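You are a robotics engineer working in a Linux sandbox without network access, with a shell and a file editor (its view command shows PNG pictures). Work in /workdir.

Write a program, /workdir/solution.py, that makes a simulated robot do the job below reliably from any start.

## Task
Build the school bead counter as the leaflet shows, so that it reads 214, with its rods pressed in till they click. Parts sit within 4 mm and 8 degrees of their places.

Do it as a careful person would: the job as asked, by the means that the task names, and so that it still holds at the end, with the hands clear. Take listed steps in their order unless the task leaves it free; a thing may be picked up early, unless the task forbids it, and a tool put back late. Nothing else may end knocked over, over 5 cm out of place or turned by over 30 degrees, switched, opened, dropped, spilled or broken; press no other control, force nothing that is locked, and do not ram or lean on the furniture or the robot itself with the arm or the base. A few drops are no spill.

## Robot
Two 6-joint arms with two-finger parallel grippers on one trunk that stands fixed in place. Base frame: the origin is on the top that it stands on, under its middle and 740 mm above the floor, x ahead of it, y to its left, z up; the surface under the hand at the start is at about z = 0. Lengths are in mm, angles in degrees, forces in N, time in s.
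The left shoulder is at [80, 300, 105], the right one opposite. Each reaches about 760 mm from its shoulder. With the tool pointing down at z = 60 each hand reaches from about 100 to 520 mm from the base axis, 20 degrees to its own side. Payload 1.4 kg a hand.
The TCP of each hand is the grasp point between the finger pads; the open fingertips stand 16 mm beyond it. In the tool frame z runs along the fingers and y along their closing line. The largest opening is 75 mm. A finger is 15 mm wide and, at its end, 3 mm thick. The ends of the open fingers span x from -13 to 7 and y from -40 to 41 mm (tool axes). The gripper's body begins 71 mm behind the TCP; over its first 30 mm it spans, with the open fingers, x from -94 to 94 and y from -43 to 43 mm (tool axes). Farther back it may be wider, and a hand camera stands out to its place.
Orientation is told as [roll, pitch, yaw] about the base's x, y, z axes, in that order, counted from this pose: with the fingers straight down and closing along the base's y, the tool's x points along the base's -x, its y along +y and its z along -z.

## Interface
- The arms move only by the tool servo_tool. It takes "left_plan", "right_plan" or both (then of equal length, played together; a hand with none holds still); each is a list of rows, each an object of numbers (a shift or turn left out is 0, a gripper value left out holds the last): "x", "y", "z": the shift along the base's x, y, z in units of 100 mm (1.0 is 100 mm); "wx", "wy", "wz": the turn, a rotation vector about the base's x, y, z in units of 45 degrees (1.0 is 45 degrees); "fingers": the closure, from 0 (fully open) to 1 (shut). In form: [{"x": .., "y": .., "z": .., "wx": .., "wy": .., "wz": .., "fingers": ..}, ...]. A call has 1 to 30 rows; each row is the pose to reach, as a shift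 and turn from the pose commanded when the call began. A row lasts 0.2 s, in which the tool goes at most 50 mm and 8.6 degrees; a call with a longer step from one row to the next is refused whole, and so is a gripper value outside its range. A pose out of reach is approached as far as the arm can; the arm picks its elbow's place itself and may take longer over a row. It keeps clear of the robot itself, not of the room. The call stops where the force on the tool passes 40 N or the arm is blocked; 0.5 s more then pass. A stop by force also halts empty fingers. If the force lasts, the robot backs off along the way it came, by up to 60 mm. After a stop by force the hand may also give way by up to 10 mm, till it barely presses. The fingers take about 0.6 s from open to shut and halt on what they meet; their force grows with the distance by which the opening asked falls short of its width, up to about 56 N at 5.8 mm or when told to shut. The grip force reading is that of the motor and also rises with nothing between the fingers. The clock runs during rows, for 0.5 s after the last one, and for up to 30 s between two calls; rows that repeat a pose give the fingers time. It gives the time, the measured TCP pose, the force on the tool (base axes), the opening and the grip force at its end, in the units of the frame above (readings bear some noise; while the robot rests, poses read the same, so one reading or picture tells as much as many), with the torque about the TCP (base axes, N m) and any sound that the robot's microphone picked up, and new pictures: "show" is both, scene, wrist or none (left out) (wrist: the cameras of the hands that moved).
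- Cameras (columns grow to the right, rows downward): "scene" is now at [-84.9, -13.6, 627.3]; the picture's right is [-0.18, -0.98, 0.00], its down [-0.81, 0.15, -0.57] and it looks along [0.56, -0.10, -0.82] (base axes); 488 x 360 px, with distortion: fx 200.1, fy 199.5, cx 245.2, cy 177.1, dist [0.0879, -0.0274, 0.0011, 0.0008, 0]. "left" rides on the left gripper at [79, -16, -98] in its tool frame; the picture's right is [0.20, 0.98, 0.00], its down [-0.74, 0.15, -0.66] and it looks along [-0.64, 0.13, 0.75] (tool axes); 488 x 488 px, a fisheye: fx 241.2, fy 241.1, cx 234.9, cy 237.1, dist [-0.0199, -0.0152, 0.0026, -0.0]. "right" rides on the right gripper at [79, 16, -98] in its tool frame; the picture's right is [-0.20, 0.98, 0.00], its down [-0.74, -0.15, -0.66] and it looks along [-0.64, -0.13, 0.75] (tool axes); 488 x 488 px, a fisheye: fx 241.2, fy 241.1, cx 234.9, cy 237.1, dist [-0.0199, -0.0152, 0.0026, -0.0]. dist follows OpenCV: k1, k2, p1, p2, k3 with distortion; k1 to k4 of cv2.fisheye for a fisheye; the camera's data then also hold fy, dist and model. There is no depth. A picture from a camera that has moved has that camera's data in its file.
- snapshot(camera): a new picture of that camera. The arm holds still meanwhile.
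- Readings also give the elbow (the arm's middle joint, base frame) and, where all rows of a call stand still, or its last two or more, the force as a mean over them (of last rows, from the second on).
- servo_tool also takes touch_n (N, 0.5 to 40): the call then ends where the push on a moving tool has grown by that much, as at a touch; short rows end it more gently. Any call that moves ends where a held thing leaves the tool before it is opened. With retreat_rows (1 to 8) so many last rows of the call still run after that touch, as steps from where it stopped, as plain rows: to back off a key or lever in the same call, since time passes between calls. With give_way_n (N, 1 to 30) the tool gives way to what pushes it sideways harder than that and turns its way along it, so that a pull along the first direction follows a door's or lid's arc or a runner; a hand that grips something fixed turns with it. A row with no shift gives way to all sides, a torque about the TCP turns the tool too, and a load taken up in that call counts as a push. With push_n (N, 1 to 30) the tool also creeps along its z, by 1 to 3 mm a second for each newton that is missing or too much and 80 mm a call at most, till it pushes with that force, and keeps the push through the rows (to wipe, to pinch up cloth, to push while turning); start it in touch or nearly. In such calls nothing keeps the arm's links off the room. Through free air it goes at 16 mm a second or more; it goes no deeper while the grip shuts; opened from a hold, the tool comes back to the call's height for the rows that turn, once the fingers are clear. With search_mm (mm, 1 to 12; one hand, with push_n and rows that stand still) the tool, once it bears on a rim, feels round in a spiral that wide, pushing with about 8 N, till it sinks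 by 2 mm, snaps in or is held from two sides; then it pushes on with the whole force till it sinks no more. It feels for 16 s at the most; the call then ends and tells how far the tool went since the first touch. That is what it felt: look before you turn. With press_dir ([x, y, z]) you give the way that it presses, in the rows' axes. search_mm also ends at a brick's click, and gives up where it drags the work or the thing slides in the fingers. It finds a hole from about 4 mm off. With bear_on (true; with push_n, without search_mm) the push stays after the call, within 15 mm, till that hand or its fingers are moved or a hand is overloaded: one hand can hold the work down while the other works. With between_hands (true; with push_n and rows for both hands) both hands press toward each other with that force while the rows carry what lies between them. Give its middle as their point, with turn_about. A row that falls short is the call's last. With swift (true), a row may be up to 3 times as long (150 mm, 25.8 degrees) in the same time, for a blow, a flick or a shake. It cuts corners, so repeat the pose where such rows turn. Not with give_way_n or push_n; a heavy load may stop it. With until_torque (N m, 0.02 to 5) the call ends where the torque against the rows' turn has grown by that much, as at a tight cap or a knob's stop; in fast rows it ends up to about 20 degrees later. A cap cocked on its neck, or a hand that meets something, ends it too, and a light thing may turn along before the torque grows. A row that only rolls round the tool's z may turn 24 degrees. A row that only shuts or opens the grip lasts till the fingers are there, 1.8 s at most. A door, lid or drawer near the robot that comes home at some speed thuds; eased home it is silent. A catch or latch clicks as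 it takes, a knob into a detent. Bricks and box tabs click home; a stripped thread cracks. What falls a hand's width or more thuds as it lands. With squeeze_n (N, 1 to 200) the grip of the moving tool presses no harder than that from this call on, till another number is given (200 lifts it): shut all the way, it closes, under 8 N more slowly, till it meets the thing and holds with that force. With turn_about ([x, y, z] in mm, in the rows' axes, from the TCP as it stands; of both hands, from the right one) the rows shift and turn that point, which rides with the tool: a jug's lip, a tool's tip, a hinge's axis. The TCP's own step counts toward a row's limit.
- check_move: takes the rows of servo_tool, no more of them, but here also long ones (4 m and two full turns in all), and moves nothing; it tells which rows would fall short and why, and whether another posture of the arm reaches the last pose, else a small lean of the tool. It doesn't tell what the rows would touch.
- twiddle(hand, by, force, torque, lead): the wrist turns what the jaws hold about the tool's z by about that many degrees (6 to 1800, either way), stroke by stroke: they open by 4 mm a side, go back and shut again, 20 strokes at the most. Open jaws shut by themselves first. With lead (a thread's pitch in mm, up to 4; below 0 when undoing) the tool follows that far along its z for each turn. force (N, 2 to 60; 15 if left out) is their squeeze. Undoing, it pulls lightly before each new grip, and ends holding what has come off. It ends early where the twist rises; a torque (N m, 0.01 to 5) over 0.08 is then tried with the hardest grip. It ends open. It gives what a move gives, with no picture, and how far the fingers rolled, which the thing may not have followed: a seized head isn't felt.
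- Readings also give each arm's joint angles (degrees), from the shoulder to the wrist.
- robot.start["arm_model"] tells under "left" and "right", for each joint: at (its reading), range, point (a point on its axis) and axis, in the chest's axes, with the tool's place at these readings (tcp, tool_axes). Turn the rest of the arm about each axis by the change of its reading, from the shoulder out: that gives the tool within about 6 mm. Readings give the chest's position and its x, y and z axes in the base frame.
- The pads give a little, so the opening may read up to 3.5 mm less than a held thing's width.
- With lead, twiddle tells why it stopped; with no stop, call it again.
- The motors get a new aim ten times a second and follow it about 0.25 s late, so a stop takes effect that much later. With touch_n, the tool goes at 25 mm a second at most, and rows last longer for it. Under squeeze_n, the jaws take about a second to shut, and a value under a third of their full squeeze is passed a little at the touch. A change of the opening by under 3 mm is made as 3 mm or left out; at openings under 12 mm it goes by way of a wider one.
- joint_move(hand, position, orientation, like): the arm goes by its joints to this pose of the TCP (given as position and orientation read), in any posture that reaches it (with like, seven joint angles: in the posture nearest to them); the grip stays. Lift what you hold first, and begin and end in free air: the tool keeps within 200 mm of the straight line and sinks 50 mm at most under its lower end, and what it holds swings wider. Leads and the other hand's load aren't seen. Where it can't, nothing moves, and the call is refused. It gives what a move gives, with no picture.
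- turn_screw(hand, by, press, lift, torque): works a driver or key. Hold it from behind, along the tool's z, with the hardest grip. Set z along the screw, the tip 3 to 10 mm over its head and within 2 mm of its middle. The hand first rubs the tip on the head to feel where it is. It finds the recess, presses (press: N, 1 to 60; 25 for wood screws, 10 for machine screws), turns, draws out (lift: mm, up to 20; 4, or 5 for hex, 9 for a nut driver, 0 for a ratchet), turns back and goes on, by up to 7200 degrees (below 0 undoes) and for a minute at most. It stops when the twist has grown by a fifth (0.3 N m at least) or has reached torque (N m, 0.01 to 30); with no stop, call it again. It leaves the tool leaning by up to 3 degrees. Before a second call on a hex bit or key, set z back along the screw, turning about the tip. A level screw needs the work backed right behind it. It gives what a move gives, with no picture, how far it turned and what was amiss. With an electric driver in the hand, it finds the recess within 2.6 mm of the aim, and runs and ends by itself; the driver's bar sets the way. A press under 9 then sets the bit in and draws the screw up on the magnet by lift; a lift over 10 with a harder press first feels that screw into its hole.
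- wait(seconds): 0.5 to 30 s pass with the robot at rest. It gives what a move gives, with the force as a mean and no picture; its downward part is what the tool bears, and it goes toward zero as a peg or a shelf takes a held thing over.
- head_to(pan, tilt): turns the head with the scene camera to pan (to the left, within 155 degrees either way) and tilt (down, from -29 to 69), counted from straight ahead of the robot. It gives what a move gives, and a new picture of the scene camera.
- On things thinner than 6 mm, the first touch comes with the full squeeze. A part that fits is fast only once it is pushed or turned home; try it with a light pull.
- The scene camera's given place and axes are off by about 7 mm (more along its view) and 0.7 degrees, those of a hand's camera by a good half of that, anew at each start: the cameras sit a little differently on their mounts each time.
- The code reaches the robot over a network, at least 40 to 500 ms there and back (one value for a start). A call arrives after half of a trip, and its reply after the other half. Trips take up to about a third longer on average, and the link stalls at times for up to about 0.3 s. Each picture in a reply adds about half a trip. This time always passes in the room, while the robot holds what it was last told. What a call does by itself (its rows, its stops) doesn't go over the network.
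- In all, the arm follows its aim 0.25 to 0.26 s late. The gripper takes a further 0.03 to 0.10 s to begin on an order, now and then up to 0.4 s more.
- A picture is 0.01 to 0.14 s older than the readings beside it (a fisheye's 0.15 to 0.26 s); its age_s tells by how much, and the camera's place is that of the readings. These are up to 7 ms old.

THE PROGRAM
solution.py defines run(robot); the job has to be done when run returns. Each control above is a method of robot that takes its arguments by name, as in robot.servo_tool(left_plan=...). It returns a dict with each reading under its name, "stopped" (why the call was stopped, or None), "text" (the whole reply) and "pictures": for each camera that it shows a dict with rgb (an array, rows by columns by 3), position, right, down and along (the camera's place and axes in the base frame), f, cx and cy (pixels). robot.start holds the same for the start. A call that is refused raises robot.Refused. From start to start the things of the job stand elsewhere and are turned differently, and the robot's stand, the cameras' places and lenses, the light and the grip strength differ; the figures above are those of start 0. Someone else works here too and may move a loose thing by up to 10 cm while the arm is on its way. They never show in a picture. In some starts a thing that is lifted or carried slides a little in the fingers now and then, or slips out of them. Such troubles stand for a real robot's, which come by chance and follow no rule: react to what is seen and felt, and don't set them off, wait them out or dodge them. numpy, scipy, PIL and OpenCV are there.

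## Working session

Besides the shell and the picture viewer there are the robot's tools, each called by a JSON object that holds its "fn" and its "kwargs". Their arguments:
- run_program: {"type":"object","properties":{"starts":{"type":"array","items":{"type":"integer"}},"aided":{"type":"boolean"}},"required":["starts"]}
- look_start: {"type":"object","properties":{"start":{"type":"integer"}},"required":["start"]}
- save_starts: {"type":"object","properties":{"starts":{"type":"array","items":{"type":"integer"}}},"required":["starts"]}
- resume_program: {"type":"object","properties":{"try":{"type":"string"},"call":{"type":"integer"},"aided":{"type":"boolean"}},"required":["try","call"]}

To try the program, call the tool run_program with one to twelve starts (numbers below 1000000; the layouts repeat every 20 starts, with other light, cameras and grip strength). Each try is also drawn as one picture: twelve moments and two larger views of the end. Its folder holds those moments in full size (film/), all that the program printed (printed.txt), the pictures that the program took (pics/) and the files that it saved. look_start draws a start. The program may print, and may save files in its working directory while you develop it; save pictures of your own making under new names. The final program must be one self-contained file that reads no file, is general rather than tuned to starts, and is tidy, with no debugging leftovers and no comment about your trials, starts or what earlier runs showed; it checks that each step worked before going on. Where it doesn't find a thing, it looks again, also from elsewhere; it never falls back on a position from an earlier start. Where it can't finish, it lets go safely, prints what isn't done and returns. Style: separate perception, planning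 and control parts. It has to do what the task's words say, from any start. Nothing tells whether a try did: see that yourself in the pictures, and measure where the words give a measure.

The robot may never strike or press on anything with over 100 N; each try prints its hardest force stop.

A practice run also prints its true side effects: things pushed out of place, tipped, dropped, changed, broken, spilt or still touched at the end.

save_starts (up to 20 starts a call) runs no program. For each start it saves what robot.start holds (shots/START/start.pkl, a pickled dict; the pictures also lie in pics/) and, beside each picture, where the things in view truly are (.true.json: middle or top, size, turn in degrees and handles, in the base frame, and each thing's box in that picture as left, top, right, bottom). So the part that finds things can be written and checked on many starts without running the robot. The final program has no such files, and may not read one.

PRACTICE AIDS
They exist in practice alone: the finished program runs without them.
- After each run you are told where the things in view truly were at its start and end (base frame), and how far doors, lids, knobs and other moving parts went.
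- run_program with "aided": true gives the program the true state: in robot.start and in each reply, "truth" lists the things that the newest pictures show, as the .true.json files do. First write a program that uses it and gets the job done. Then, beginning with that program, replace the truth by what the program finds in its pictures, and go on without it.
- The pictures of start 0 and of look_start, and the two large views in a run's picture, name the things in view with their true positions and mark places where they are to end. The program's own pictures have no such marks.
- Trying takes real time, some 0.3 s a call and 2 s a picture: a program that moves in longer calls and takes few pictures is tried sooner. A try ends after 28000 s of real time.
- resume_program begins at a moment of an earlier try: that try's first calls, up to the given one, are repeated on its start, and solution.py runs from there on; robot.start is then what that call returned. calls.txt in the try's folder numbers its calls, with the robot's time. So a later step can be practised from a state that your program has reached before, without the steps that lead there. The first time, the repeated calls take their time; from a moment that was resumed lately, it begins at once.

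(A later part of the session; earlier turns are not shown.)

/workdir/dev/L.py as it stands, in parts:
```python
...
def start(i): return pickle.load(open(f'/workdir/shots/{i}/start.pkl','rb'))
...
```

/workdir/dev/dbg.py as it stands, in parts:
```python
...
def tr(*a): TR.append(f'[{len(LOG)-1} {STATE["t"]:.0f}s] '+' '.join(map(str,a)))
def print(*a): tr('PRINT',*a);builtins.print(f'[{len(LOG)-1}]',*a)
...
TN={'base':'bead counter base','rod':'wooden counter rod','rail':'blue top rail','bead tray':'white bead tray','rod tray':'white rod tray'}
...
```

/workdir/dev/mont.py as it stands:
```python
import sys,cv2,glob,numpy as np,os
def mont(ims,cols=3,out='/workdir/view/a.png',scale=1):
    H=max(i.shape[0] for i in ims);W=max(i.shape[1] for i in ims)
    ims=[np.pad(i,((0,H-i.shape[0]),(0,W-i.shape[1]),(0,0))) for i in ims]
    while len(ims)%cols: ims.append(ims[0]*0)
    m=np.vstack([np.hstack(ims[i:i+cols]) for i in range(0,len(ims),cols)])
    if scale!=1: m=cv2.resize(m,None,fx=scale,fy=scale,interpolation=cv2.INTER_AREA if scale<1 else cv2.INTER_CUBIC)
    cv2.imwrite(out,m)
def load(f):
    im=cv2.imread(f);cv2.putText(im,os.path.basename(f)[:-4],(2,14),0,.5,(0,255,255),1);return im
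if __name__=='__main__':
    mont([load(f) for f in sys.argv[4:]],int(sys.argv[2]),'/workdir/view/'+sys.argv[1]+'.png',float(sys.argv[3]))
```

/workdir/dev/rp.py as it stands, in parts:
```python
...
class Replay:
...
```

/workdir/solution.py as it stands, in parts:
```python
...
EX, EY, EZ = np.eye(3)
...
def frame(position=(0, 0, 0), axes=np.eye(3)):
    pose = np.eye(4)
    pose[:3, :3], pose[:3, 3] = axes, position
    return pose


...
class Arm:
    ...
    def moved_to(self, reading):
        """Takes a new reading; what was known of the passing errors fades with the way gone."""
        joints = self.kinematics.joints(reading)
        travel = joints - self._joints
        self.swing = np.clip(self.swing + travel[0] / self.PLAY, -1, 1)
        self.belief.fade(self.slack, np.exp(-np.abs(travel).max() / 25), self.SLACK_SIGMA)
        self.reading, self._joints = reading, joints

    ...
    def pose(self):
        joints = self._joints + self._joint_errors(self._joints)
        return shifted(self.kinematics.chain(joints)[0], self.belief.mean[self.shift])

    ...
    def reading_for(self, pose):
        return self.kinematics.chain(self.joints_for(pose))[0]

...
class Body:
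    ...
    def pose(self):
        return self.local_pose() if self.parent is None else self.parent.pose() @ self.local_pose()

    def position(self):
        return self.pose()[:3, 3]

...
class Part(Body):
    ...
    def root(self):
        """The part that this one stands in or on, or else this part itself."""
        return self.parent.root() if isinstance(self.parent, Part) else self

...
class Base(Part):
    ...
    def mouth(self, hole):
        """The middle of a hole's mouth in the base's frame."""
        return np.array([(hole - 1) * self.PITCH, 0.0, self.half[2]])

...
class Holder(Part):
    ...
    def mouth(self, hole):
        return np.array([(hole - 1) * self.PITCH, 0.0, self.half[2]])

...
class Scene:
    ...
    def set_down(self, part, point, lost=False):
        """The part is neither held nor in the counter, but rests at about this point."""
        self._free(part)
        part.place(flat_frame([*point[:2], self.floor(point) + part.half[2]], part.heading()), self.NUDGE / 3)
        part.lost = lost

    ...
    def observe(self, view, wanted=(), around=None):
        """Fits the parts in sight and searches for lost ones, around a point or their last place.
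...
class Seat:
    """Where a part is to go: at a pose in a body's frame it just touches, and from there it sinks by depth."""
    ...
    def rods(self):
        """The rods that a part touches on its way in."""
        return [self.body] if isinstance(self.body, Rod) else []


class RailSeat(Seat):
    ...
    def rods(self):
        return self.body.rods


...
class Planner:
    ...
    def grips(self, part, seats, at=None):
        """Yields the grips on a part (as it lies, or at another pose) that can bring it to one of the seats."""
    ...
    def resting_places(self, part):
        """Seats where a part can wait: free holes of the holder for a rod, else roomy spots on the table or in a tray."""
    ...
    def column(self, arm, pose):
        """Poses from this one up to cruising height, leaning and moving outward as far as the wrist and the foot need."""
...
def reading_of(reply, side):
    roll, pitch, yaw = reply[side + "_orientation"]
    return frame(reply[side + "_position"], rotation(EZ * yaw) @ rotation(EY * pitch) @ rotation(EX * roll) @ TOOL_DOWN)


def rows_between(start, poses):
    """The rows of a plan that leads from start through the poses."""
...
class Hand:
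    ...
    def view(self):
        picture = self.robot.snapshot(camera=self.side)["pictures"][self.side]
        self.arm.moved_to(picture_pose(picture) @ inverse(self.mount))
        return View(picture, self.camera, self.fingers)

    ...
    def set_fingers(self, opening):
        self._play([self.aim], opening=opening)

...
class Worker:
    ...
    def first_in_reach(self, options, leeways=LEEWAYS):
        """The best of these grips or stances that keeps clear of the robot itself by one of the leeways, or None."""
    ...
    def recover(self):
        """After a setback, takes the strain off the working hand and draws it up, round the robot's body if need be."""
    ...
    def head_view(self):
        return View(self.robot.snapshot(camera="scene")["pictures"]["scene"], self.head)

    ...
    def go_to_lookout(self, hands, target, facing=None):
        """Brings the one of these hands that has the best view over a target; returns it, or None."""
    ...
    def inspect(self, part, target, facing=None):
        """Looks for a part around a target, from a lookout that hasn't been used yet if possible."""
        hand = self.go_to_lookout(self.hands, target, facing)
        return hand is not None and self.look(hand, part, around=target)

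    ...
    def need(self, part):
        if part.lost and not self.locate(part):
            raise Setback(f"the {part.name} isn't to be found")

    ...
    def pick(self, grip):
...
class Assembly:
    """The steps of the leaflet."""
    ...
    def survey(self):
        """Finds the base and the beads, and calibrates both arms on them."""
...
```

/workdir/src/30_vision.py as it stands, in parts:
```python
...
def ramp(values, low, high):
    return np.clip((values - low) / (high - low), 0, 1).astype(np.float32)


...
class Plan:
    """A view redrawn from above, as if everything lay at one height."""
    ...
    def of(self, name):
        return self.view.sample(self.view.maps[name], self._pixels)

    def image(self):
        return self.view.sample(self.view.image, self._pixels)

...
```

```bash
cd /workdir; cat dev/mk.sh; cat dev/rp.py; python3 - <<'E'
import pickle
L=pickle.load(open('runs/015_start36/log.pkl','rb'))
T=L[408][2]['truth']
T=T.get('things',T) if isinstance(T,dict) else T
for t in T:
    if 'rail' in t['name'] or 'rod' in t['name']: print(t)
E
```

```text
#!/bin/bash
cd /workdir; if [ "$1" = final ]; then cat src/*.py > solution.py; else cat src/*.py dev/dbg.py > solution.py; fi; python3 -m py_compile solution.py; wc -l solution.py
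# replays the scene-level events of a run with the present perception code
from L import *
TN={'base':'bead counter base','rod':'wooden counter rod','rail':'blue top rail','bead tray':'white bead tray','rod tray':'white rod tray'}
def short(p): return p.colour[0].upper() if isinstance(p,Bead) else {'base':'B','rod':'r','rail':'RL','bead tray':'bt','rod tray':'rt','rod holder':'H','part':'t'}.get(p.name,'f')
FITS=[];_fp=fit_parts
def fit_parts(view,parts,*a):
    S=_fp(view,parts,*a)
    if S: FITS.append('/'.join(f'{short(p)}{"*" if isinstance(p.parent,Arm) else ""}{"" if S[p]>=p.least_support else "!"}{min(99,100*S[p]):.0f}' for p in parts if p in S))
    return S
import L as _L;_L.fit_parts=fit_parts
class Replay:
    def __init__(s,run):
        s.R=R=glob.glob('/workdir/runs/'+run)[0];s.L=L=pickle.load(open(R+'/log.pkl','rb'));s.E=pickle.load(open(R+'/events.pkl','rb'))
        s.PNG=dict(zip([i for i,l in enumerate(L) if i and l[2].get('pictures')],[f for f in sorted(glob.glob(R+'/pics/*.png'),key=lambda f:int(os.path.basename(f).split('_')[0])) if '/000_' not in f]))
        class F: start=L[0][2]
        s.w=Worker(F);s.sc=s.w.scene;s.H={h.side:h for h in s.w.hands};s.view=None;s.vi=None
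    def picture(s,i,c):
        p=s.L[i][2]['pictures'][c];return p if i==0 else dict(p,rgb=cv2.imread(s.PNG[i])[...,::-1])
    def dec(s,x):
        k=x[0]
        if k=='view':
            if s.vi!=x[1:3]:
                h=s.H.get(x[1]);s.vi=x[1:3]
                if h: h.arm.opening=x[3]
                s.view=View(s.picture(x[2],x[1]),h.camera,h.fingers) if h else View(s.picture(x[2],'scene'),s.w.head)
            return s.view
        if k=='arm': return s.H[x[1]].arm
        if k=='part': return s.sc.parts[x[1]]
        if k=='seat': return RailSeat(s.sc.base) if x[1]=='RailSeat' else Seat(s.sc.table if x[2]<0 else s.sc.parts[x[2]],*x[3:])
        if k=='tuple': return tuple(s.dec(y) for y in x[1])
        return x[1]
    def true_of(s,p):
        T=s.L[s.vi[1]][2].get('truth') or [];T=T.get('things',T) if isinstance(T,dict) else T
        c=[np.array(t['centre'],float) for t in T if t['name']==TN.get(p.name,p.name)]
        return min(c,key=lambda c:np.linalg.norm(c-p.position())) if c else None
    def err(s,p):
        t=s.true_of(p);return None if t is None else p.position()-t
    def __iter__(s):
        for name,i,a,k in s.E:
            if name=='moved': s.H[a].arm.moved_to(k);continue
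            args=[s.dec(x) for x in a];FITS.clear();s.before=(name,i,args)
            if getattr(s,'stop',None)==i and name=='observe': return
            r=getattr(s.sc,name)(*args,**k)
            yield name,i,args,r
    def line(s,i,args):
        out=f'[{i}] '+' '.join(FITS)
        for p in list(args[1] if len(args)>1 else [])+[p for p in s.sc.parts if isinstance(p.parent,Arm)]:
            out+=f' | {short(p)} e{s.err(p)}'+(f' {s.sc.belief.mean[p.block]}' if p.parent is not None else '')
        return out
np.set_printoptions(precision=1)
if __name__=='__main__':
    rp=Replay(sys.argv[1]);a,b=map(int,sys.argv[2:4]);ims=[]
    for name,i,args,r in rp:
        if i>b: break
        if i>=a and name=='observe':
            print(rp.line(i,args))
            if str(i) in sys.argv[4:]: cv2.imwrite(f'/tmp/r{i}.jpg',overlay(rp.view,[p for p in rp.sc.parts if p.known],rp.sc.screens,2))
        elif i>=a: print(f'[{i}]',name)
{'name': 'blue top rail', 'centre': [179.0, -377.0, 22.0], 'size': [165.0, 26.0, 18.0], 'yaw': -112.0, 'tilt': 90, 'foot_top_z': [4.0, 40.0]}
{'name': 'wooden counter rod', 'centre': [195.0, -53.0, 85.0], 'size': [10.0, 10.0, 150.0], 'yaw': -31.0, 'tilt': 1, 'foot_top_z': [10.0, 160.0]}
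{'name': 'wooden counter rod', 'centre': [246.0, -85.0, 85.0], 'size': [10.0, 10.0, 150.0], 'yaw': -32.0, 'tilt': 0, 'foot_top_z': [10.0, 160.0]}
{'name': 'wooden counter rod', 'centre': [297.0, -116.0, 85.0], 'size': [10.0, 10.0, 150.0], 'yaw': -17.0, 'tilt': 1, 'foot_top_z': [10.0, 160.0]}
{'name': 'white rod tray', 'centre': [218.0, -347.0, 15.0], 'size': [210.0, 155.0, 30.0], 'yaw': -90.0, 'tilt': 0, 'foot_top_z': [0.0, 30.0]}
```

```bash
cd /workdir; cat > dev/drop.py <<'E'

# ---------------- drop test ----------------
def _run(robot):
    A=Assembly(robot);A.survey();w,sc=A.worker,A.scene
    rng=np.random.default_rng(int(abs(robot.start['right_position'][0])*10))
    w.need(sc.rod_tray);w.inspect(sc.holder,sc.rod_tray.position())
    for part in [sc.rods[1],sc.beads[3],sc.beads[0],sc.rail,sc.rods[0],sc.rods[2]]:
        try:
            w.need(part.root())
            g=w.first_in_reach(w.planner.grips(part,w.planner.resting_places(part)[:2] if not isinstance(part,Rod) else [Seat(sc.base,frame(sc.base.mouth(1)+75*EZ),20,1)]))
            w.pick(g);hand=w.busy
            col=w.planner.column(hand.arm,hand.arm.pose())
            k=int(rng.integers(2,len(col)))
            # open while moving
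            hand.aim=hand.arm.reading
            rs=[hand.arm.reading_for(p) for p in col[1:]+col[-1:]*2]
            rows=rows_between(hand.aim,rs)
            rep=robot.servo_tool(**{hand.side+'_plan':[{**r,'fingers':1.0 if i<k-1 else 1-(2*part.half[1]+8)/75} for i,r in enumerate(rows)]})
            hand.arm.moved_to(reading_of(rep,hand.side));hand.aim=hand.arm.reading;hand.arm.opening=rep[hand.side+'_grip_width']
            at=part.position();sc.set_down(part,at,lost=True)
            if isinstance(part,Rod): part.known=False
            hand.set_fingers(0)
            tr('DROPPED',part.name,k,len(col),at)
            w.head_view()
            for _ in range(2):
                h=w.go_to_lookout(w.hands,at*[1,1,0]);sc.observe(h.view())
            T=STATE['truth'];T=T.get('things',T) if isinstance(T,dict) else T
            t=min([t for t in T if t['name']==TN.get(part.name,part.name) and (not isinstance(part,Rod) or t['tilt']>20 or 1)],key=lambda t:np.linalg.norm(np.array(t['centre'])-at*[1,1,0]),default=None)
            print(part.name,k,at[:2],t and (t['centre'],t['yaw'],t['tilt'],t['foot_top_z']))
        except Exception as e:
            print(part.name,'fail',repr(e)[:80]);w.recover()
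E
cat src/*.py dev/dbg.py dev/drop.py > solution.py; python3 -m py_compile solution.py
```

```text
(no output)
```

{"fn": "run_program", "kwargs": {"starts": [0,1,2,4,5,7,8,10], "aided": true}}

```text
start 0: the program ran to its end; ended at 214 s after 115 calls; force stops 0; side effects: none; picture: runs/016_start0/film.png
truly, at the start (base frame, mm): bead counter base middle [239.0, -201.0, 15.0], turned -23.0 degrees; red bead middle [119.0, 154.0, 7.0], turned -70.0 degrees; red bead middle [185.0, 2.0, 11.0], turned -90.0 degrees; yellow bead middle [200.0, 182.0, 7.0], turned 8.0 degrees; green bead middle [257.0, 179.0, 7.0], turned -72.0 degrees; green bead middle [176.0, 101.0, 11.0], turned 90.0 degrees; green bead middle [241.0, 26.0, 11.0], turned -90.0 degrees; green bead middle [241.0, -22.0, 11.0], turned -90.0 degrees; blue top rail middle [188.0, -428.0, 13.0], turned -88.0 degrees; wooden counter rod middle [258.0, -370.0, 81.0], turned -88.0 degrees; wooden counter rod middle [260.0, -425.0, 81.0], turned -88.0 degrees; wooden counter rod middle [262.0, -480.0, 81.0], turned -88.0 degrees; blue shorts middle [282.0, -709.0, 32.0], its own corners (two of the hem, then the upper outer ends) [[246.0, -748.0, 1.0], [362.0, -722.0, 1.0], [316.0, -674.0, 4.0], [284.0, -651.0, 1.0]], the middle of its top edge [311.0, -605.0, 20.0], 23% lying open; teal t-shirt middle [277.0, 320.0, 36.0], its own corners (two of the hem, then the upper outer ends) [[277.0, 239.0, 2.0], [266.0, 313.0, 1.0], [371.0, 368.0, 1.0], [194.0, 265.0, 1.0]], the middle of its top edge [291.0, 403.0, 5.0], 19% lying open; white rod tray middle [220.0, -427.0, 15.0], turned -88.0 degrees; sealed plug carton middle [578.0, 425.0, 45.0], turned -84.0 degrees
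truly, at the end (base frame, mm): bead counter base middle [239.0, -201.0, 15.0], turned -23.0 degrees; red bead middle [117.0, 154.0, 7.0], turned -70.0 degrees; red bead middle [185.0, 2.0, 11.0], turned -90.0 degrees; yellow bead middle [200.0, 182.0, 7.0], turned 8.0 degrees; green bead middle [265.0, 192.0, 7.0], turned -72.0 degrees; green bead middle [176.0, 101.0, 11.0], turned 90.0 degrees; green bead middle [241.0, 26.0, 11.0], turned -90.0 degrees; green bead middle [241.0, -22.0, 11.0], turned -90.0 degrees; blue top rail middle [188.0, -429.0, 13.0], turned -88.0 degrees; wooden counter rod middle [259.0, -370.0, 81.0], turned -87.0 degrees; wooden counter rod middle [261.0, -425.0, 81.0], turned -86.0 degrees; wooden counter rod middle [305.0, -544.0, 22.0], turned -102.0 degrees; white rod tray middle [221.0, -427.0, 15.0], turned -88.0 degrees; teal t-shirt middle [277.0, 320.0, 36.0], its own corners (two of the hem, then the upper outer ends) [[277.0, 239.0, 2.0], [266.0, 313.0, 1.0], [371.0, 368.0, 1.0], [194.0, 265.0, 1.0]], the middle of its top edge [291.0, 403.0, 5.0], 19% lying open; sealed plug carton middle [578.0, 425.0, 45.0], turned -84.0 degrees; blue shorts middle [282.0, -709.0, 32.0], its own corners (two of the hem, then the upper outer ends) [[246.0, -748.0, 1.0], [362.0, -722.0, 1.0], [316.0, -674.0, 4.0], [284.0, -651.0, 1.0]], the middle of its top edge [311.0, -606.0, 18.0], 23% lying open
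[31] rod 3 [ 265.6 -426.3] ([260.0, -425.0, 81.0], -86.0, 0, [6.0, 156.0])
[49] green bead 10 [259.9 183.3] ([265.0, 192.0, 7.0], -72.0, 0, [0.0, 13.0])
[67] red bead 11 [119.4 156.2] ([117.0, 154.0, 7.0], -70.0, 0, [0.0, 13.0])
[84] rail 5 [ 193.8 -433.8] ([188.0, -429.0, 13.0], -88.0, 0, [4.0, 22.0])
[100] rod 4 [ 266.9 -482.8] ([305.0, -544.0, 22.0], -104.0, 104, [-1.0, 46.0])
[115] rod 3 [ 263.6 -371.1] ([259.0, -370.0, 81.0], -87.0, 0, [6.0, 156.0])
calls 116 pics 36 cpu 41

start 1: the program ran to its end; ended at 193 s after 117 calls; force stops 0; side effects: none; picture: runs/016_start1/film.png
truly, at the start (base frame, mm): bead counter base middle [291.0, -162.0, 15.0], turned -124.0 degrees; red bead middle [307.0, 227.0, 7.0], turned -118.0 degrees; red bead middle [311.0, 72.0, 11.0], turned 0.0 degrees; yellow bead middle [263.0, 72.0, 11.0], turned 0.0 degrees; green bead middle [183.0, 232.0, 7.0], turned -27.0 degrees; green bead middle [239.0, 128.0, 11.0], turned 0.0 degrees; green bead middle [287.0, 128.0, 11.0], turned 0.0 degrees; green bead middle [335.0, 128.0, 11.0], turned 0.0 degrees; blue top rail middle [241.0, -390.0, 13.0], turned -90.0 degrees; wooden counter rod middle [313.0, -335.0, 81.0], turned -90.0 degrees; wooden counter rod middle [313.0, -390.0, 81.0], turned -90.0 degrees; wooden counter rod middle [313.0, -445.0, 81.0], turned -90.0 degrees; teal t-shirt middle [327.0, 369.0, 37.0], its own corners (two of the hem, then the upper outer ends) [[327.0, 289.0, 2.0], [316.0, 363.0, 1.0], [421.0, 418.0, 1.0], [244.0, 315.0, 1.0]], the middle of its top edge [341.0, 453.0, 5.0], 19% lying open; white rod tray middle [273.0, -390.0, 15.0], turned -90.0 degrees; white bead tray middle [263.0, 100.0, 7.0], turned 0.0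 degrees; bead counter leaflet middle [562.0, -51.0, 133.0], turned -80.0 degrees
truly, at the end (base frame, mm): bead counter base middle [291.0, -162.0, 15.0], turned -124.0 degrees; red bead middle [307.0, 227.0, 7.0], turned -118.0 degrees; red bead middle [310.0, 70.0, 11.0], turned 0.0 degrees; yellow bead middle [263.0, 72.0, 11.0], turned 0.0 degrees; green bead middle [185.0, 260.0, 7.0], turned -6.0 degrees; green bead middle [239.0, 128.0, 11.0], turned 0.0 degrees; green bead middle [287.0, 128.0, 11.0], turned 0.0 degrees; green bead middle [335.0, 128.0, 11.0], turned 0.0 degrees; blue top rail middle [243.0, -391.0, 13.0], turned -90.0 degrees; wooden counter rod middle [313.0, -335.0, 81.0], turned -82.0 degrees; wooden counter rod middle [313.0, -390.0, 81.0], turned -90.0 degrees; wooden counter rod middle [313.0, -445.0, 81.0], turned -90.0 degrees; white rod tray middle [273.0, -390.0, 15.0], turned -90.0 degrees; teal t-shirt middle [327.0, 369.0, 37.0], its own corners (two of the hem, then the upper outer ends) [[327.0, 289.0, 2.0], [316.0, 363.0, 1.0], [421.0, 418.0, 1.0], [244.0, 315.0, 1.0]], the middle of its top edge [341.0, 453.0, 5.0], 19% lying open; blue shorts middle [332.0, -659.0, 32.0], its own corners (two of the hem, then the upper outer ends) [[296.0, -698.0, 1.0], [412.0, -672.0, 1.0], [366.0, -624.0, 4.0], [334.0, -601.0, 1.0]], the middle of its top edge [361.0, -555.0, 20.0], 23% lying open; sealed plug carton middle [628.0, 475.0, 45.0], turned -84.0 degrees
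[32] rod 2 [ 316.9 -386.1] ([313.0, -390.0, 81.0], -90.0, 0, [6.0, 156.0])
[51] green bead 11 [190.1 244. ] ([185.0, 260.0, 7.0], -6.0, 180, [0.0, 13.0])
[68] red bead 7 [316.8  75.6] ([310.0, 70.0, 11.0], 0.0, 0, [4.0, 17.0])
[84] rail 4 [ 249.5 -389. ] ([243.0, -391.0, 13.0], -90.0, 0, [4.0, 22.0])
[99] rod 4 [ 319.1 -440. ] ([313.0, -445.0, 81.0], -90.0, 0, [6.0, 156.0])
[117] rod 3 [ 316.4 -331.3] ([313.0, -335.0, 81.0], -82.0, 0, [6.0, 156.0])
calls 118 pics 36 cpu 43

start 2: the program ran to its end; ended at 196 s after 109 calls; force stops 0; side effects: none; picture: runs/016_start2/film.png
truly, at the start (base frame, mm): bead counter base middle [191.0, -39.0, 15.0], turned 133.0 degrees; red bead middle [228.0, 276.0, 11.0], turned 29.0 degrees; red bead middle [235.0, 152.0, 11.0], turned -90.0 degrees; yellow bead middle [235.0, 200.0, 11.0], turned -90.0 degrees; green bead middle [169.0, 202.0, 7.0], turned -153.0 degrees; green bead middle [290.0, 244.0, 11.0], turned 81.0 degrees; green bead middle [291.0, 176.0, 11.0], turned -90.0 degrees; green bead middle [291.0, 128.0, 11.0], turned -90.0 degrees; blue top rail middle [241.0, -290.0, 13.0], turned -90.0 degrees; wooden counter rod middle [313.0, -235.0, 81.0], turned -90.0 degrees; wooden counter rod middle [313.0, -290.0, 81.0], turned -88.0 degrees; wooden counter rod middle [313.0, -345.0, 81.0], turned -90.0 degrees; white rod tray middle [273.0, -290.0, 15.0], turned -90.0 degrees; white bead tray middle [263.0, 200.0, 7.0], turned -90.0 degrees; teal t-shirt middle [327.0, 469.0, 37.0], its own corners (two of the hem, then the upper outer ends) [[327.0, 389.0, 2.0], [316.0, 463.0, 1.0], [421.0, 518.0, 1.0], [244.0, 415.0, 1.0]], the middle of its top edge [341.0, 553.0, 5.0],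 19% lying open; blue shorts middle [332.0, -559.0, 32.0], its own corners (two of the hem, then the upper outer ends) [[296.0, -598.0, 1.0], [412.0, -572.0, 1.0], [366.0, -524.0, 4.0], [334.0, -501.0, 1.0]], the middle of its top edge [361.0, -455.0, 20.0], 23% lying open
truly, at the end (base frame, mm): bead counter base middle [191.0, -39.0, 15.0], turned 133.0 degrees; red bead middle [227.0, 276.0, 11.0], turned 29.0 degrees; red bead middle [235.0, 152.0, 11.0], turned -90.0 degrees; yellow bead middle [235.0, 200.0, 11.0], turned -90.0 degrees; green bead middle [168.0, 198.0, 7.0], turned -155.0 degrees; green bead middle [290.0, 244.0, 11.0], turned 81.0 degrees; green bead middle [291.0, 176.0, 11.0], turned -90.0 degrees; green bead middle [291.0, 128.0, 11.0], turned -90.0 degrees; blue top rail middle [244.0, -286.0, 13.0], turned -89.0 degrees; wooden counter rod middle [313.0, -235.0, 81.0], turned -88.0 degrees; wooden counter rod middle [313.0, -290.0, 81.0], turned -85.0 degrees; wooden counter rod middle [313.0, -345.0, 81.0], turned -85.0 degrees; teal t-shirt middle [327.0, 469.0, 37.0], its own corners (two of the hem, then the upper outer ends) [[327.0, 389.0, 2.0], [316.0, 463.0, 1.0], [421.0, 518.0, 1.0], [244.0, 415.0, 1.0]], the middle of its top edge [341.0, 553.0, 5.0], 19% lying open; white rod tray middle [273.0, -290.0, 15.0], turned -90.0 degrees; blue shorts middle [332.0, -559.0, 32.0], its own corners (two of the hem, then the upper outer ends) [[296.0, -598.0, 1.0], [412.0, -572.0, 1.0], [366.0, -524.0, 4.0], [334.0, -501.0, 1.0]], the middle of its top edge [361.0, -455.0, 20.0], 23% lying open; white bead tray middle [263.0, 200.0, 7.0], turned -90.0 degrees
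[28] rod 3 [ 316.6 -285.4] ([313.0, -290.0, 81.0], -85.0, 0, [6.0, 156.0])
[45] green bead 7 [172.  201.2] ([168.0, 198.0, 7.0], -155.0, 0, [0.0, 13.0])
[61] red bead 3 [231.7 281. ] ([227.0, 276.0, 11.0], 29.0, 0, [4.0, 17.0])
[77] rail 11 [ 245.4 -283.6] ([243.0, -286.0, 13.0], -89.0, 0, [4.0, 22.0])
[93] rod 4 [ 317.5 -341.3] ([313.0, -345.0, 81.0], -85.0, 0, [6.0, 156.0])
[109] rod 5 [ 317.  -230.9] ([313.0, -235.0, 81.0], -88.0, 0, [6.0, 156.0])
calls 110 pics 36 cpu 44

start 4: the program ran to its end; ended at 219 s after 120 calls; force stops 0; side effects: none; picture: runs/016_start4/film.png
truly, at the start (base frame, mm): bead counter base middle [279.0, -137.0, 15.0], turned -175.0 degrees; red bead middle [167.0, 138.0, 7.0], turned 0.0 degrees; red bead middle [235.0, 52.0, 11.0], turned -90.0 degrees; yellow bead middle [262.0, 232.0, 7.0], turned 158.0 degrees; green bead middle [251.0, 154.0, 11.0], turned 115.0 degrees; green bead middle [180.0, 212.0, 7.0], turned 2.0 degrees; green bead middle [291.0, 76.0, 11.0], turned -90.0 degrees; green bead middle [291.0, 28.0, 11.0], turned -90.0 degrees; blue top rail middle [241.0, -390.0, 13.0], turned -90.0 degrees; wooden counter rod middle [313.0, -335.0, 81.0], turned -90.0 degrees; wooden counter rod middle [313.0, -390.0, 81.0], turned -90.0 degrees; wooden counter rod middle [313.0, -445.0, 81.0], turned -90.0 degrees; teal t-shirt middle [327.0, 369.0, 37.0], its own corners (two of the hem, then the upper outer ends) [[327.0, 289.0, 2.0], [316.0, 363.0, 1.0], [421.0, 418.0, 1.0], [244.0, 315.0, 1.0]], the middle of its top edge [341.0, 453.0, 5.0], 19% lying open; white rod tray middle [273.0, -390.0, 15.0], turned -90.0 degrees; white bead tray middle [263.0, 100.0, 7.0], turned -90.0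 degrees; bead counter leaflet middle [577.0, -98.0, 133.0], turned -83.0 degrees
truly, at the end (base frame, mm): bead counter base middle [279.0, -137.0, 15.0], turned -175.0 degrees; red bead middle [168.0, 154.0, 7.0], turned 0.0 degrees; red bead middle [235.0, 52.0, 11.0], turned -90.0 degrees; yellow bead middle [262.0, 232.0, 7.0], turned 158.0 degrees; green bead middle [251.0, 154.0, 11.0], turned 115.0 degrees; green bead middle [173.0, 190.0, 7.0], turned -32.0 degrees; green bead middle [291.0, 76.0, 11.0], turned -90.0 degrees; green bead middle [291.0, 28.0, 11.0], turned -90.0 degrees; blue top rail middle [241.0, -389.0, 13.0], turned -90.0 degrees; wooden counter rod middle [313.0, -335.0, 81.0], turned -90.0 degrees; wooden counter rod middle [313.0, -390.0, 81.0], turned -90.0 degrees; wooden counter rod middle [313.0, -445.0, 81.0], turned -92.0 degrees; white rod tray middle [273.0, -390.0, 15.0], turned -90.0 degrees; teal t-shirt middle [327.0, 369.0, 37.0], its own corners (two of the hem, then the upper outer ends) [[327.0, 289.0, 2.0], [316.0, 363.0, 1.0], [421.0, 418.0, 1.0], [244.0, 315.0, 1.0]], the middle of its top edge [341.0, 453.0, 5.0], 19% lying open; blue shorts middle [332.0, -659.0, 32.0], its own corners (two of the hem, then the upper outer ends) [[296.0, -698.0, 1.0], [412.0, -672.0, 1.0], [366.0, -624.0, 4.0], [334.0, -601.0, 1.0]], the middle of its top edge [361.0, -555.0, 20.0], 23% lying open; sealed plug carton middle [628.0, 475.0, 45.0], turned -84.0 degrees
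[30] rod 2 [ 312.7 -389.2] ([313.0, -390.0, 81.0], -90.0, 0, [6.0, 156.0])
[52] green bead 8 [181.5 218. ] ([173.0, 190.0, 7.0], -32.0, 180, [0.0, 13.0])
[69] red bead 7 [171.7 138.1] ([168.0, 154.0, 7.0], 0.0, 0, [0.0, 13.0])
[87] rail 2 [ 245.5 -390.7] ([241.0, -389.0, 13.0], -90.0, 0, [4.0, 22.0])
[102] rod 5 [ 314.6 -443.7] ([313.0, -445.0, 81.0], -92.0, 0, [6.0, 156.0])
[120] rod 2 [ 313.6 -334.8] ([313.0, -335.0, 81.0], -90.0, 0, [6.0, 156.0])
calls 121 pics 36 cpu 43

start 5: the program ran to its end; ended at 240 s after 117 calls; force stops 0; side effects: none; picture: runs/016_start5/film.png
truly, at the start (base frame, mm): bead counter base middle [287.0, -128.0, 15.0], turned 34.0 degrees; red bead middle [235.0, 148.0, 11.0], turned -90.0 degrees; red bead middle [235.0, 52.0, 11.0], turned -90.0 degrees; yellow bead middle [235.0, 100.0, 11.0], turned -90.0 degrees; green bead middle [308.0, 230.0, 7.0], turned 97.0 degrees; green bead middle [291.0, 124.0, 11.0], turned -90.0 degrees; green bead middle [291.0, 76.0, 11.0], turned -90.0 degrees; green bead middle [291.0, 28.0, 11.0], turned -90.0 degrees; blue top rail middle [247.0, -400.0, 13.0], turned 66.0 degrees; wooden counter rod middle [317.0, -342.0, 81.0], turned -101.0 degrees; wooden counter rod middle [306.0, -396.0, 81.0], turned -101.0 degrees; wooden counter rod middle [296.0, -450.0, 81.0], turned -101.0 degrees; teal t-shirt middle [327.0, 369.0, 37.0], its own corners (two of the hem, then the upper outer ends) [[327.0, 289.0, 2.0], [316.0, 363.0, 1.0], [421.0, 418.0, 1.0], [244.0, 315.0, 1.0]], the middle of its top edge [341.0, 453.0, 5.0], 19% lying open; white rod tray middle [267.0, -388.0, 15.0], turned -101.0 degrees; bead counter leaflet middle [559.0, -155.0, 133.0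], turned -99.0 degrees; white bead tray middle [263.0, 100.0, 7.0], turned -90.0 degrees
truly, at the end (base frame, mm): bead counter base middle [287.0, -128.0, 15.0], turned 34.0 degrees; red bead middle [238.0, 156.0, 11.0], turned -90.0 degrees; red bead middle [235.0, 52.0, 11.0], turned -90.0 degrees; yellow bead middle [235.0, 100.0, 11.0], turned -90.0 degrees; green bead middle [307.0, 234.0, 7.0], turned 85.0 degrees; green bead middle [291.0, 124.0, 11.0], turned -90.0 degrees; green bead middle [291.0, 76.0, 11.0], turned -90.0 degrees; green bead middle [291.0, 28.0, 11.0], turned -90.0 degrees; blue top rail middle [246.0, -400.0, 13.0], turned 66.0 degrees; wooden counter rod middle [247.0, -331.0, 26.0], turned -97.0 degrees; wooden counter rod middle [306.0, -396.0, 81.0], turned -99.0 degrees; wooden counter rod middle [296.0, -450.0, 81.0], turned -101.0 degrees; white rod tray middle [267.0, -388.0, 15.0], turned -101.0 degrees; teal t-shirt middle [327.0, 369.0, 37.0], its own corners (two of the hem, then the upper outer ends) [[327.0, 289.0, 2.0], [316.0, 363.0, 1.0], [421.0, 418.0, 1.0], [244.0, 315.0, 1.0]], the middle of its top edge [341.0, 453.0, 5.0], 19% lying open; bead counter leaflet middle [559.0, -155.0, 133.0], turned -99.0 degrees; blue shorts middle [332.0, -659.0, 32.0], its own corners (two of the hem, then the upper outer ends) [[296.0, -698.0, 1.0], [412.0, -672.0, 1.0], [366.0, -624.0, 4.0], [334.0, -601.0, 1.0]], the middle of its top edge [361.0, -555.0, 20.0], 23% lying open
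[28] rod 3 [ 300.2 -396.1] ([306.0, -396.0, 81.0], -99.0, 0, [6.0, 156.0])
[48] green bead 10 [308.6 234.6] ([307.0, 234.0, 7.0], 85.0, 0, [0.0, 13.0])
[70] red bead 5 [236.7 150. ] ([238.0, 156.0, 11.0], -90.0, 0, [4.0, 17.0])
[86] rail 7 [ 242.8 -400.1] ([246.0, -401.0, 13.0], 66.0, 0, [4.0, 22.0])
[101] rod 3 [ 287.6 -449.1] ([296.0, -450.0, 81.0], -101.0, 0, [6.0, 156.0])
[117] rod 4 [ 313.5 -341.4] ([247.0, -331.0, 26.0], -97.0, 99, [8.0, 44.0])
calls 118 pics 36 cpu 43

start 7: the program ran to its end; ended at 250 s after 125 calls; force stops 0; side effects: none; picture: runs/016_start7/film.png
truly, at the start (base frame, mm): bead counter base middle [267.0, -155.0, 15.0], turned 138.0 degrees; red bead middle [178.0, 106.0, 7.0], turned 12.0 degrees; red bead middle [235.0, 52.0, 11.0], turned -90.0 degrees; yellow bead middle [235.0, 100.0, 11.0], turned -90.0 degrees; green bead middle [222.0, 228.0, 7.0], turned 172.0 degrees; green bead middle [281.0, 226.0, 7.0], turned 125.0 degrees; green bead middle [291.0, 76.0, 11.0], turned -90.0 degrees; green bead middle [291.0, 28.0, 11.0], turned -90.0 degrees; blue top rail middle [268.0, -383.0, 13.0], turned 89.0 degrees; wooden counter rod middle [309.0, -338.0, 81.0], turned -93.0 degrees; wooden counter rod middle [306.0, -393.0, 81.0], turned -93.0 degrees; wooden counter rod middle [303.0, -448.0, 81.0], turned -93.0 degrees; teal t-shirt middle [327.0, 369.0, 37.0], its own corners (two of the hem, then the upper outer ends) [[327.0, 289.0, 2.0], [316.0, 363.0, 1.0], [421.0, 418.0, 1.0], [244.0, 315.0, 1.0]], the middle of its top edge [341.0, 453.0, 5.0], 19% lying open; bead counter leaflet middle [562.0, -210.0, 133.0], turned -75.0 degrees; white rod tray middle [266.0, -391.0, 15.0], turned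 -93.0 degrees; white bead tray middle [263.0, 100.0, 7.0], turned -90.0 degrees
truly, at the end (base frame, mm): bead counter base middle [267.0, -155.0, 15.0], turned 138.0 degrees; red bead middle [178.0, 106.0, 7.0], turned 13.0 degrees; red bead middle [235.0, 52.0, 11.0], turned -90.0 degrees; yellow bead middle [235.0, 100.0, 11.0], turned -90.0 degrees; green bead middle [221.0, 228.0, 7.0], turned 171.0 degrees; green bead middle [281.0, 226.0, 7.0], turned 125.0 degrees; green bead middle [291.0, 76.0, 11.0], turned -90.0 degrees; green bead middle [291.0, 28.0, 11.0], turned -90.0 degrees; blue top rail middle [267.0, -382.0, 13.0], turned 88.0 degrees; wooden counter rod middle [270.0, -336.0, 30.0], turned -97.0 degrees; wooden counter rod middle [306.0, -393.0, 81.0], turned -96.0 degrees; wooden counter rod middle [303.0, -448.0, 81.0], turned -92.0 degrees; teal t-shirt middle [327.0, 369.0, 37.0], its own corners (two of the hem, then the upper outer ends) [[327.0, 289.0, 2.0], [316.0, 363.0, 1.0], [421.0, 418.0, 1.0], [244.0, 315.0, 1.0]], the middle of its top edge [341.0, 453.0, 5.0], 19% lying open; white rod tray middle [266.0, -391.0, 15.0], turned -93.0 degrees; bead counter leaflet middle [562.0, -210.0, 133.0], turned -75.0 degrees; sealed plug carton middle [628.0, 475.0, 45.0], turned -84.0 degrees
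[31] rod 3 [ 295.8 -385.7] ([306.0, -393.0, 81.0], -96.0, 0, [6.0, 156.0])
[55] green bead 2 [207.4 235.5] ([221.0, 228.0, 7.0], 171.0, 0, [0.0, 13.0])
[77] red bead 2 [165.1 117.3] ([178.0, 106.0, 7.0], 13.0, 0, [0.0, 13.0])
[93] rail 6 [ 257.8 -377.3] ([267.0, -382.0, 13.0], 88.0, 0, [4.0, 22.0])
[108] rod 4 [ 291.1 -441.3] ([302.0, -448.0, 81.0], -91.0, 0, [6.0, 156.0])
[125] rod 5 [ 299.6 -331.9] ([270.0, -336.0, 30.0], -97.0, 102, [9.0, 51.0])
calls 126 pics 36 cpu 44

start 8: the program ran to its end; ended at 203 s after 117 calls; force stops 0; side effects: none; picture: runs/016_start8/film.png
truly, at the start (base frame, mm): bead counter base middle [212.0, -121.0, 15.0], turned 172.0 degrees; red bead middle [177.0, 184.0, 7.0], turned 75.0 degrees; red bead middle [235.0, 52.0, 11.0], turned -90.0 degrees; yellow bead middle [235.0, 100.0, 11.0], turned -90.0 degrees; green bead middle [170.0, 120.0, 7.0], turned -26.0 degrees; green bead middle [308.0, 161.0, 11.0], turned 83.0 degrees; green bead middle [291.0, 76.0, 11.0], turned -90.0 degrees; green bead middle [291.0, 28.0, 11.0], turned -90.0 degrees; blue top rail middle [241.0, -390.0, 13.0], turned -90.0 degrees; wooden counter rod middle [313.0, -335.0, 81.0], turned -90.0 degrees; wooden counter rod middle [313.0, -390.0, 81.0], turned -90.0 degrees; wooden counter rod middle [313.0, -445.0, 81.0], turned -90.0 degrees; teal t-shirt middle [327.0, 369.0, 37.0], its own corners (two of the hem, then the upper outer ends) [[327.0, 289.0, 2.0], [316.0, 363.0, 1.0], [421.0, 418.0, 1.0], [244.0, 315.0, 1.0]], the middle of its top edge [341.0, 453.0, 5.0], 19% lying open; white rod tray middle [273.0, -390.0, 15.0], turned -90.0 degrees; bead counter leaflet middle [571.0, -203.0, 133.0], turned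 -91.0 degrees; white bead tray middle [263.0, 100.0, 7.0], turned -90.0 degrees
truly, at the end (base frame, mm): bead counter base middle [212.0, -121.0, 15.0], turned 172.0 degrees; red bead middle [178.0, 183.0, 7.0], turned 76.0 degrees; red bead middle [235.0, 52.0, 11.0], turned -90.0 degrees; yellow bead middle [235.0, 100.0, 11.0], turned -90.0 degrees; green bead middle [171.0, 119.0, 7.0], turned -26.0 degrees; green bead middle [308.0, 161.0, 11.0], turned 83.0 degrees; green bead middle [291.0, 76.0, 11.0], turned -90.0 degrees; green bead middle [291.0, 28.0, 11.0], turned -90.0 degrees; blue top rail middle [243.0, -391.0, 13.0], turned -90.0 degrees; wooden counter rod middle [313.0, -335.0, 81.0], turned -90.0 degrees; wooden counter rod middle [313.0, -390.0, 81.0], turned -90.0 degrees; wooden counter rod middle [226.0, -482.0, 16.0], turned -117.0 degrees; white rod tray middle [273.0, -390.0, 15.0], turned -90.0 degrees; teal t-shirt middle [327.0, 369.0, 37.0], its own corners (two of the hem, then the upper outer ends) [[327.0, 289.0, 2.0], [316.0, 363.0, 1.0], [421.0, 418.0, 1.0], [244.0, 315.0, 1.0]], the middle of its top edge [341.0, 453.0, 5.0], 19% lying open; bead counter leaflet middle [571.0, -203.0, 133.0], turned -91.0 degrees; blue shorts middle [332.0, -659.0, 32.0], its own corners (two of the hem, then the upper outer ends) [[296.0, -698.0, 1.0], [412.0, -672.0, 1.0], [366.0, -624.0, 4.0], [334.0, -601.0, 1.0]], the middle of its top edge [361.0, -555.0, 20.0], 23% lying open
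[32] rod 3 [ 314.7 -383.9] ([313.0, -390.0, 81.0], -90.0, 0, [6.0, 156.0])
[51] green bead 3 [175.2 127.5] ([171.0, 119.0, 7.0], -26.0, 0, [0.0, 13.0])
[69] red bead 5 [181.4 187.3] ([178.0, 183.0, 7.0], 76.0, 0, [0.0, 13.0])
[85] rail 6 [ 241.9 -386.8] ([243.0, -391.0, 13.0], -90.0, 0, [4.0, 22.0])
[101] rod 5 [ 314.3 -438.3] ([314.0, -390.0, 81.0], -90.0, 0, [6.0, 156.0])
[117] rod 2 [ 315.5 -329.6] ([313.0, -335.0, 81.0], -90.0, 0, [6.0, 156.0])
calls 118 pics 36 cpu 44

start 10: the program ran to its end; ended at 193 s after 114 calls; force stops 0; side effects: none; picture: runs/016_start10/film.png
truly, at the start (base frame, mm): bead counter base middle [246.0, -182.0, 15.0], turned -4.0 degrees; red bead middle [131.0, 47.0, 7.0], turned 27.0 degrees; red bead middle [185.0, 2.0, 11.0], turned -90.0 degrees; yellow bead middle [250.0, 180.0, 7.0], turned 30.0 degrees; green bead middle [185.0, 185.0, 7.0], turned 10.0 degrees; green bead middle [241.0, 74.0, 11.0], turned -90.0 degrees; green bead middle [241.0, 26.0, 11.0], turned -90.0 degrees; green bead middle [241.0, -22.0, 11.0], turned -90.0 degrees; blue top rail middle [187.0, -422.0, 13.0], turned -91.0 degrees; wooden counter rod middle [261.0, -369.0, 81.0], turned -91.0 degrees; wooden counter rod middle [259.0, -424.0, 81.0], turned -91.0 degrees; wooden counter rod middle [258.0, -479.0, 81.0], turned -91.0 degrees; teal t-shirt middle [277.0, 320.0, 36.0], its own corners (two of the hem, then the upper outer ends) [[277.0, 239.0, 2.0], [266.0, 313.0, 1.0], [371.0, 368.0, 1.0], [194.0, 265.0, 1.0]], the middle of its top edge [291.0, 403.0, 5.0], 19% lying open; bead counter leaflet middle [518.0, -196.0, 133.0], turned -76.0 degrees; sealed plug carton middle [578.0, 425.0, 45.0], turned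 -84.0 degrees; white rod tray middle [219.0, -423.0, 15.0], turned -91.0 degrees
truly, at the end (base frame, mm): bead counter base middle [246.0, -182.0, 15.0], turned -4.0 degrees; red bead middle [129.0, 50.0, 7.0], turned 17.0 degrees; red bead middle [185.0, 2.0, 11.0], turned -90.0 degrees; yellow bead middle [250.0, 180.0, 7.0], turned 30.0 degrees; green bead middle [183.0, 183.0, 7.0], turned 10.0 degrees; green bead middle [241.0, 74.0, 11.0], turned -90.0 degrees; green bead middle [241.0, 26.0, 11.0], turned -90.0 degrees; green bead middle [241.0, -22.0, 11.0], turned -90.0 degrees; blue top rail middle [188.0, -422.0, 13.0], turned -91.0 degrees; wooden counter rod middle [261.0, -369.0, 81.0], turned -95.0 degrees; wooden counter rod middle [260.0, -424.0, 81.0], turned -91.0 degrees; wooden counter rod middle [258.0, -479.0, 81.0], turned -92.0 degrees; white rod tray middle [220.0, -423.0, 15.0], turned -92.0 degrees; teal t-shirt middle [277.0, 320.0, 36.0], its own corners (two of the hem, then the upper outer ends) [[277.0, 239.0, 2.0], [266.0, 313.0, 1.0], [371.0, 368.0, 1.0], [194.0, 265.0, 1.0]], the middle of its top edge [291.0, 403.0, 5.0], 19% lying open; bead counter leaflet middle [518.0, -196.0, 133.0], turned -76.0 degrees; sealed plug carton middle [578.0, 425.0, 45.0], turned -84.0 degrees
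[30] rod 5 [ 262.9 -427.9] ([259.0, -424.0, 81.0], -91.0, 0, [6.0, 156.0])
[47] green bead 2 [193.3 184.4] ([183.0, 183.0, 7.0], 10.0, 0, [0.0, 13.0])
[66] red bead 5 [148.3  96.7] ([129.0, 50.0, 7.0], 17.0, 0, [0.0, 13.0])
[82] rail 2 [ 192.3 -427. ] ([187.0, -422.0, 13.0], -91.0, 0, [4.0, 22.0])
[99] rod 2 [ 261.  -481.3] ([258.0, -479.0, 81.0], -92.0, 0, [6.0, 156.0])
[114] rod 5 [ 265.8 -371.6] ([261.0, -369.0, 81.0], -95.0, 0, [6.0, 156.0])
calls 115 pics 36 cpu 43
```

```bash
cd /workdir; for r in 0:100 5:117 7:125 8:117; do s=${r%:*}; c=${r#*:}; ls runs/016_start$s/o*.jpg | awk -v c=$c -F'/o' '{n=$2+0; if(n<=c && n>c-6) print $0}' | tail -2; done > /tmp/fl; cat /tmp/fl | tr '\n' ' '; python3 dev/mont.py a 4 0.42 $(cat /tmp/fl)
```

```text
runs/016_start0/o098.jpg runs/016_start0/o100.jpg runs/016_start5/o115.jpg runs/016_start5/o117.jpg runs/016_start7/o123.jpg runs/016_start7/o125.jpg runs/016_start8/o115.jpg runs/016_start8/o117.jpg 
```

View /workdir/view/a.png

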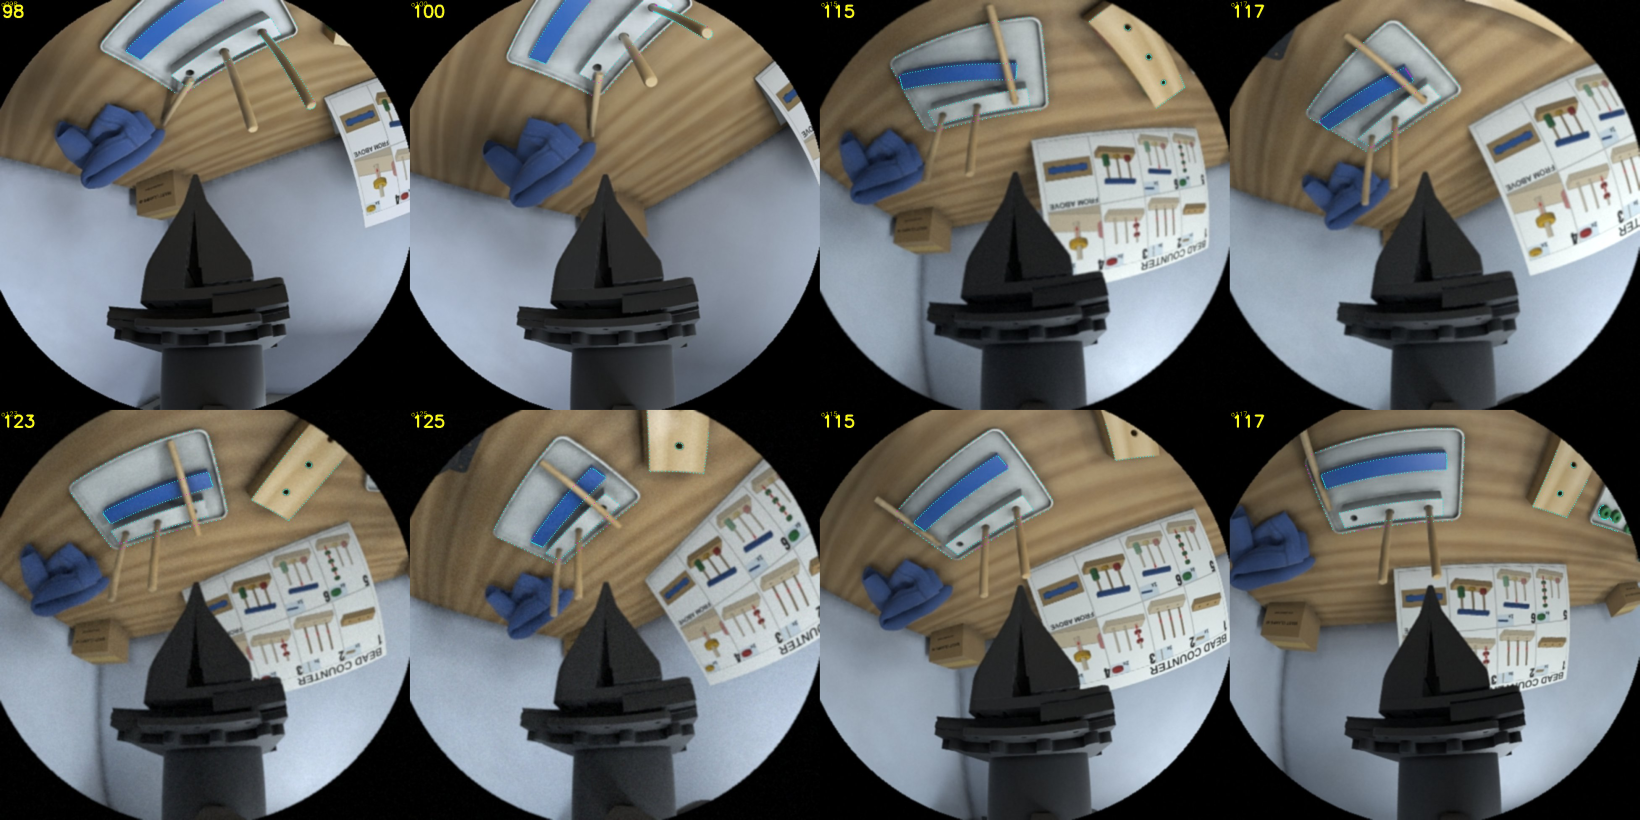

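```bash
cd /workdir/dev; cat L.py | head -30; cat > y1.py <<'E'
from rp import *
ims=[]
for run,cs in (('016_start0',(98,100)),('016_start5',(115,117)),('016_start7',(123,125)),('016_start8',(115,117))):
    rp=Replay(run)
    for name,i,args,r in rp:
        if name=='observe' and i in cs:
            v=rp.view;c=rp.sc.holder.position()
            plan=Plan(v,c-[200,200,0],c+[200,200,0],20,2.0)
            wood,light=plan.of('wood')*plan.open,plan.of('light')
            mean=cv2.GaussianBlur(light*wood,(0,0),20)/(cv2.GaussianBlur(wood,(0,0),20)+1e-3)
            m=wood*ramp(light/(mean+1e-3),1.05,1.3)
            ims.append(np.vstack([np.clip(plan.image()[...,::-1]*110*[.75,1,1.16],0,255),np.dstack([m*255]*3)]).astype(np.uint8))
cv2.imwrite('/workdir/view/a.png',np.hstack(ims))
E
python3 y1.py
```

```text
import glob,json,sys,pickle,time,os
for _f in sorted(glob.glob('/workdir/src/*.py')): exec(compile(open(_f).read(),_f,'exec'))
from mont import mont
np.set_printoptions(precision=2,suppress=True,linewidth=200)
def loadlog(n): return pickle.load(open(glob.glob(f'/workdir/runs/{n:03d}_*/log.pkl')[0],'rb'))
def start(i): return pickle.load(open(f'/workdir/shots/{i}/start.pkl','rb'))
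def truth(i): return json.load(open(f'/workdir/shots/{i}/pics/000_scene.true.json'))['things']
def rpose(rep,h):
    r,p,y=rep[h+'_orientation'];return frame(rep[h+'_position'],rotation(EZ*y)@rotation(EY*p)@rotation(EX*r)@TOOL_DOWN)
def overlay(view,parts,solids=lambda p:((),()),sc=1,gain=110):
    im=np.clip(view.image[...,::-1]*gain*[.75,1,1.16],0,255).astype(np.uint8)
    im=cv2.resize(im,None,fx=sc,fy=sc,interpolation=cv2.INTER_CUBIC)
    for p in parts:
        o=Outline(view,p,*solids(p))
        if len(o.local)==0: continue
        pl,me=o.edges(3.);good=((np.abs(pl)<1)&(me>.25)).any(1)
        for u,g in zip(o.start,good):
            x,y=np.round((u+.5)*sc-.5).astype(int)
            if 0<=x<im.shape[1] and 0<=y<im.shape[0]: im[y:y+1+(sc>1),x:x+1+(sc>1)]=(255,255,0) if g else (255,0,255)
    return imTraceback (most recent call last):
  File "/workdir/dev/y1.py", line 13, in <module>
    cv2.imwrite('/workdir/view/a.png',np.hstack(ims))
                                      ~~~~~~~~~^^^^^
    return _nx.concatenate(arrs, 1, dtype=dtype, casting=casting)
           ~~~~~~~~~~~~~~~^^^^^^^^^^^^^^^^^^^^^^^^^^^^^^^^^^^^^^^
ValueError: all the input array dimensions except for the concatenation axis must match exactly, but along dimension 0, the array at index 0 has size 400 and the array at index 7 has size 402
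```

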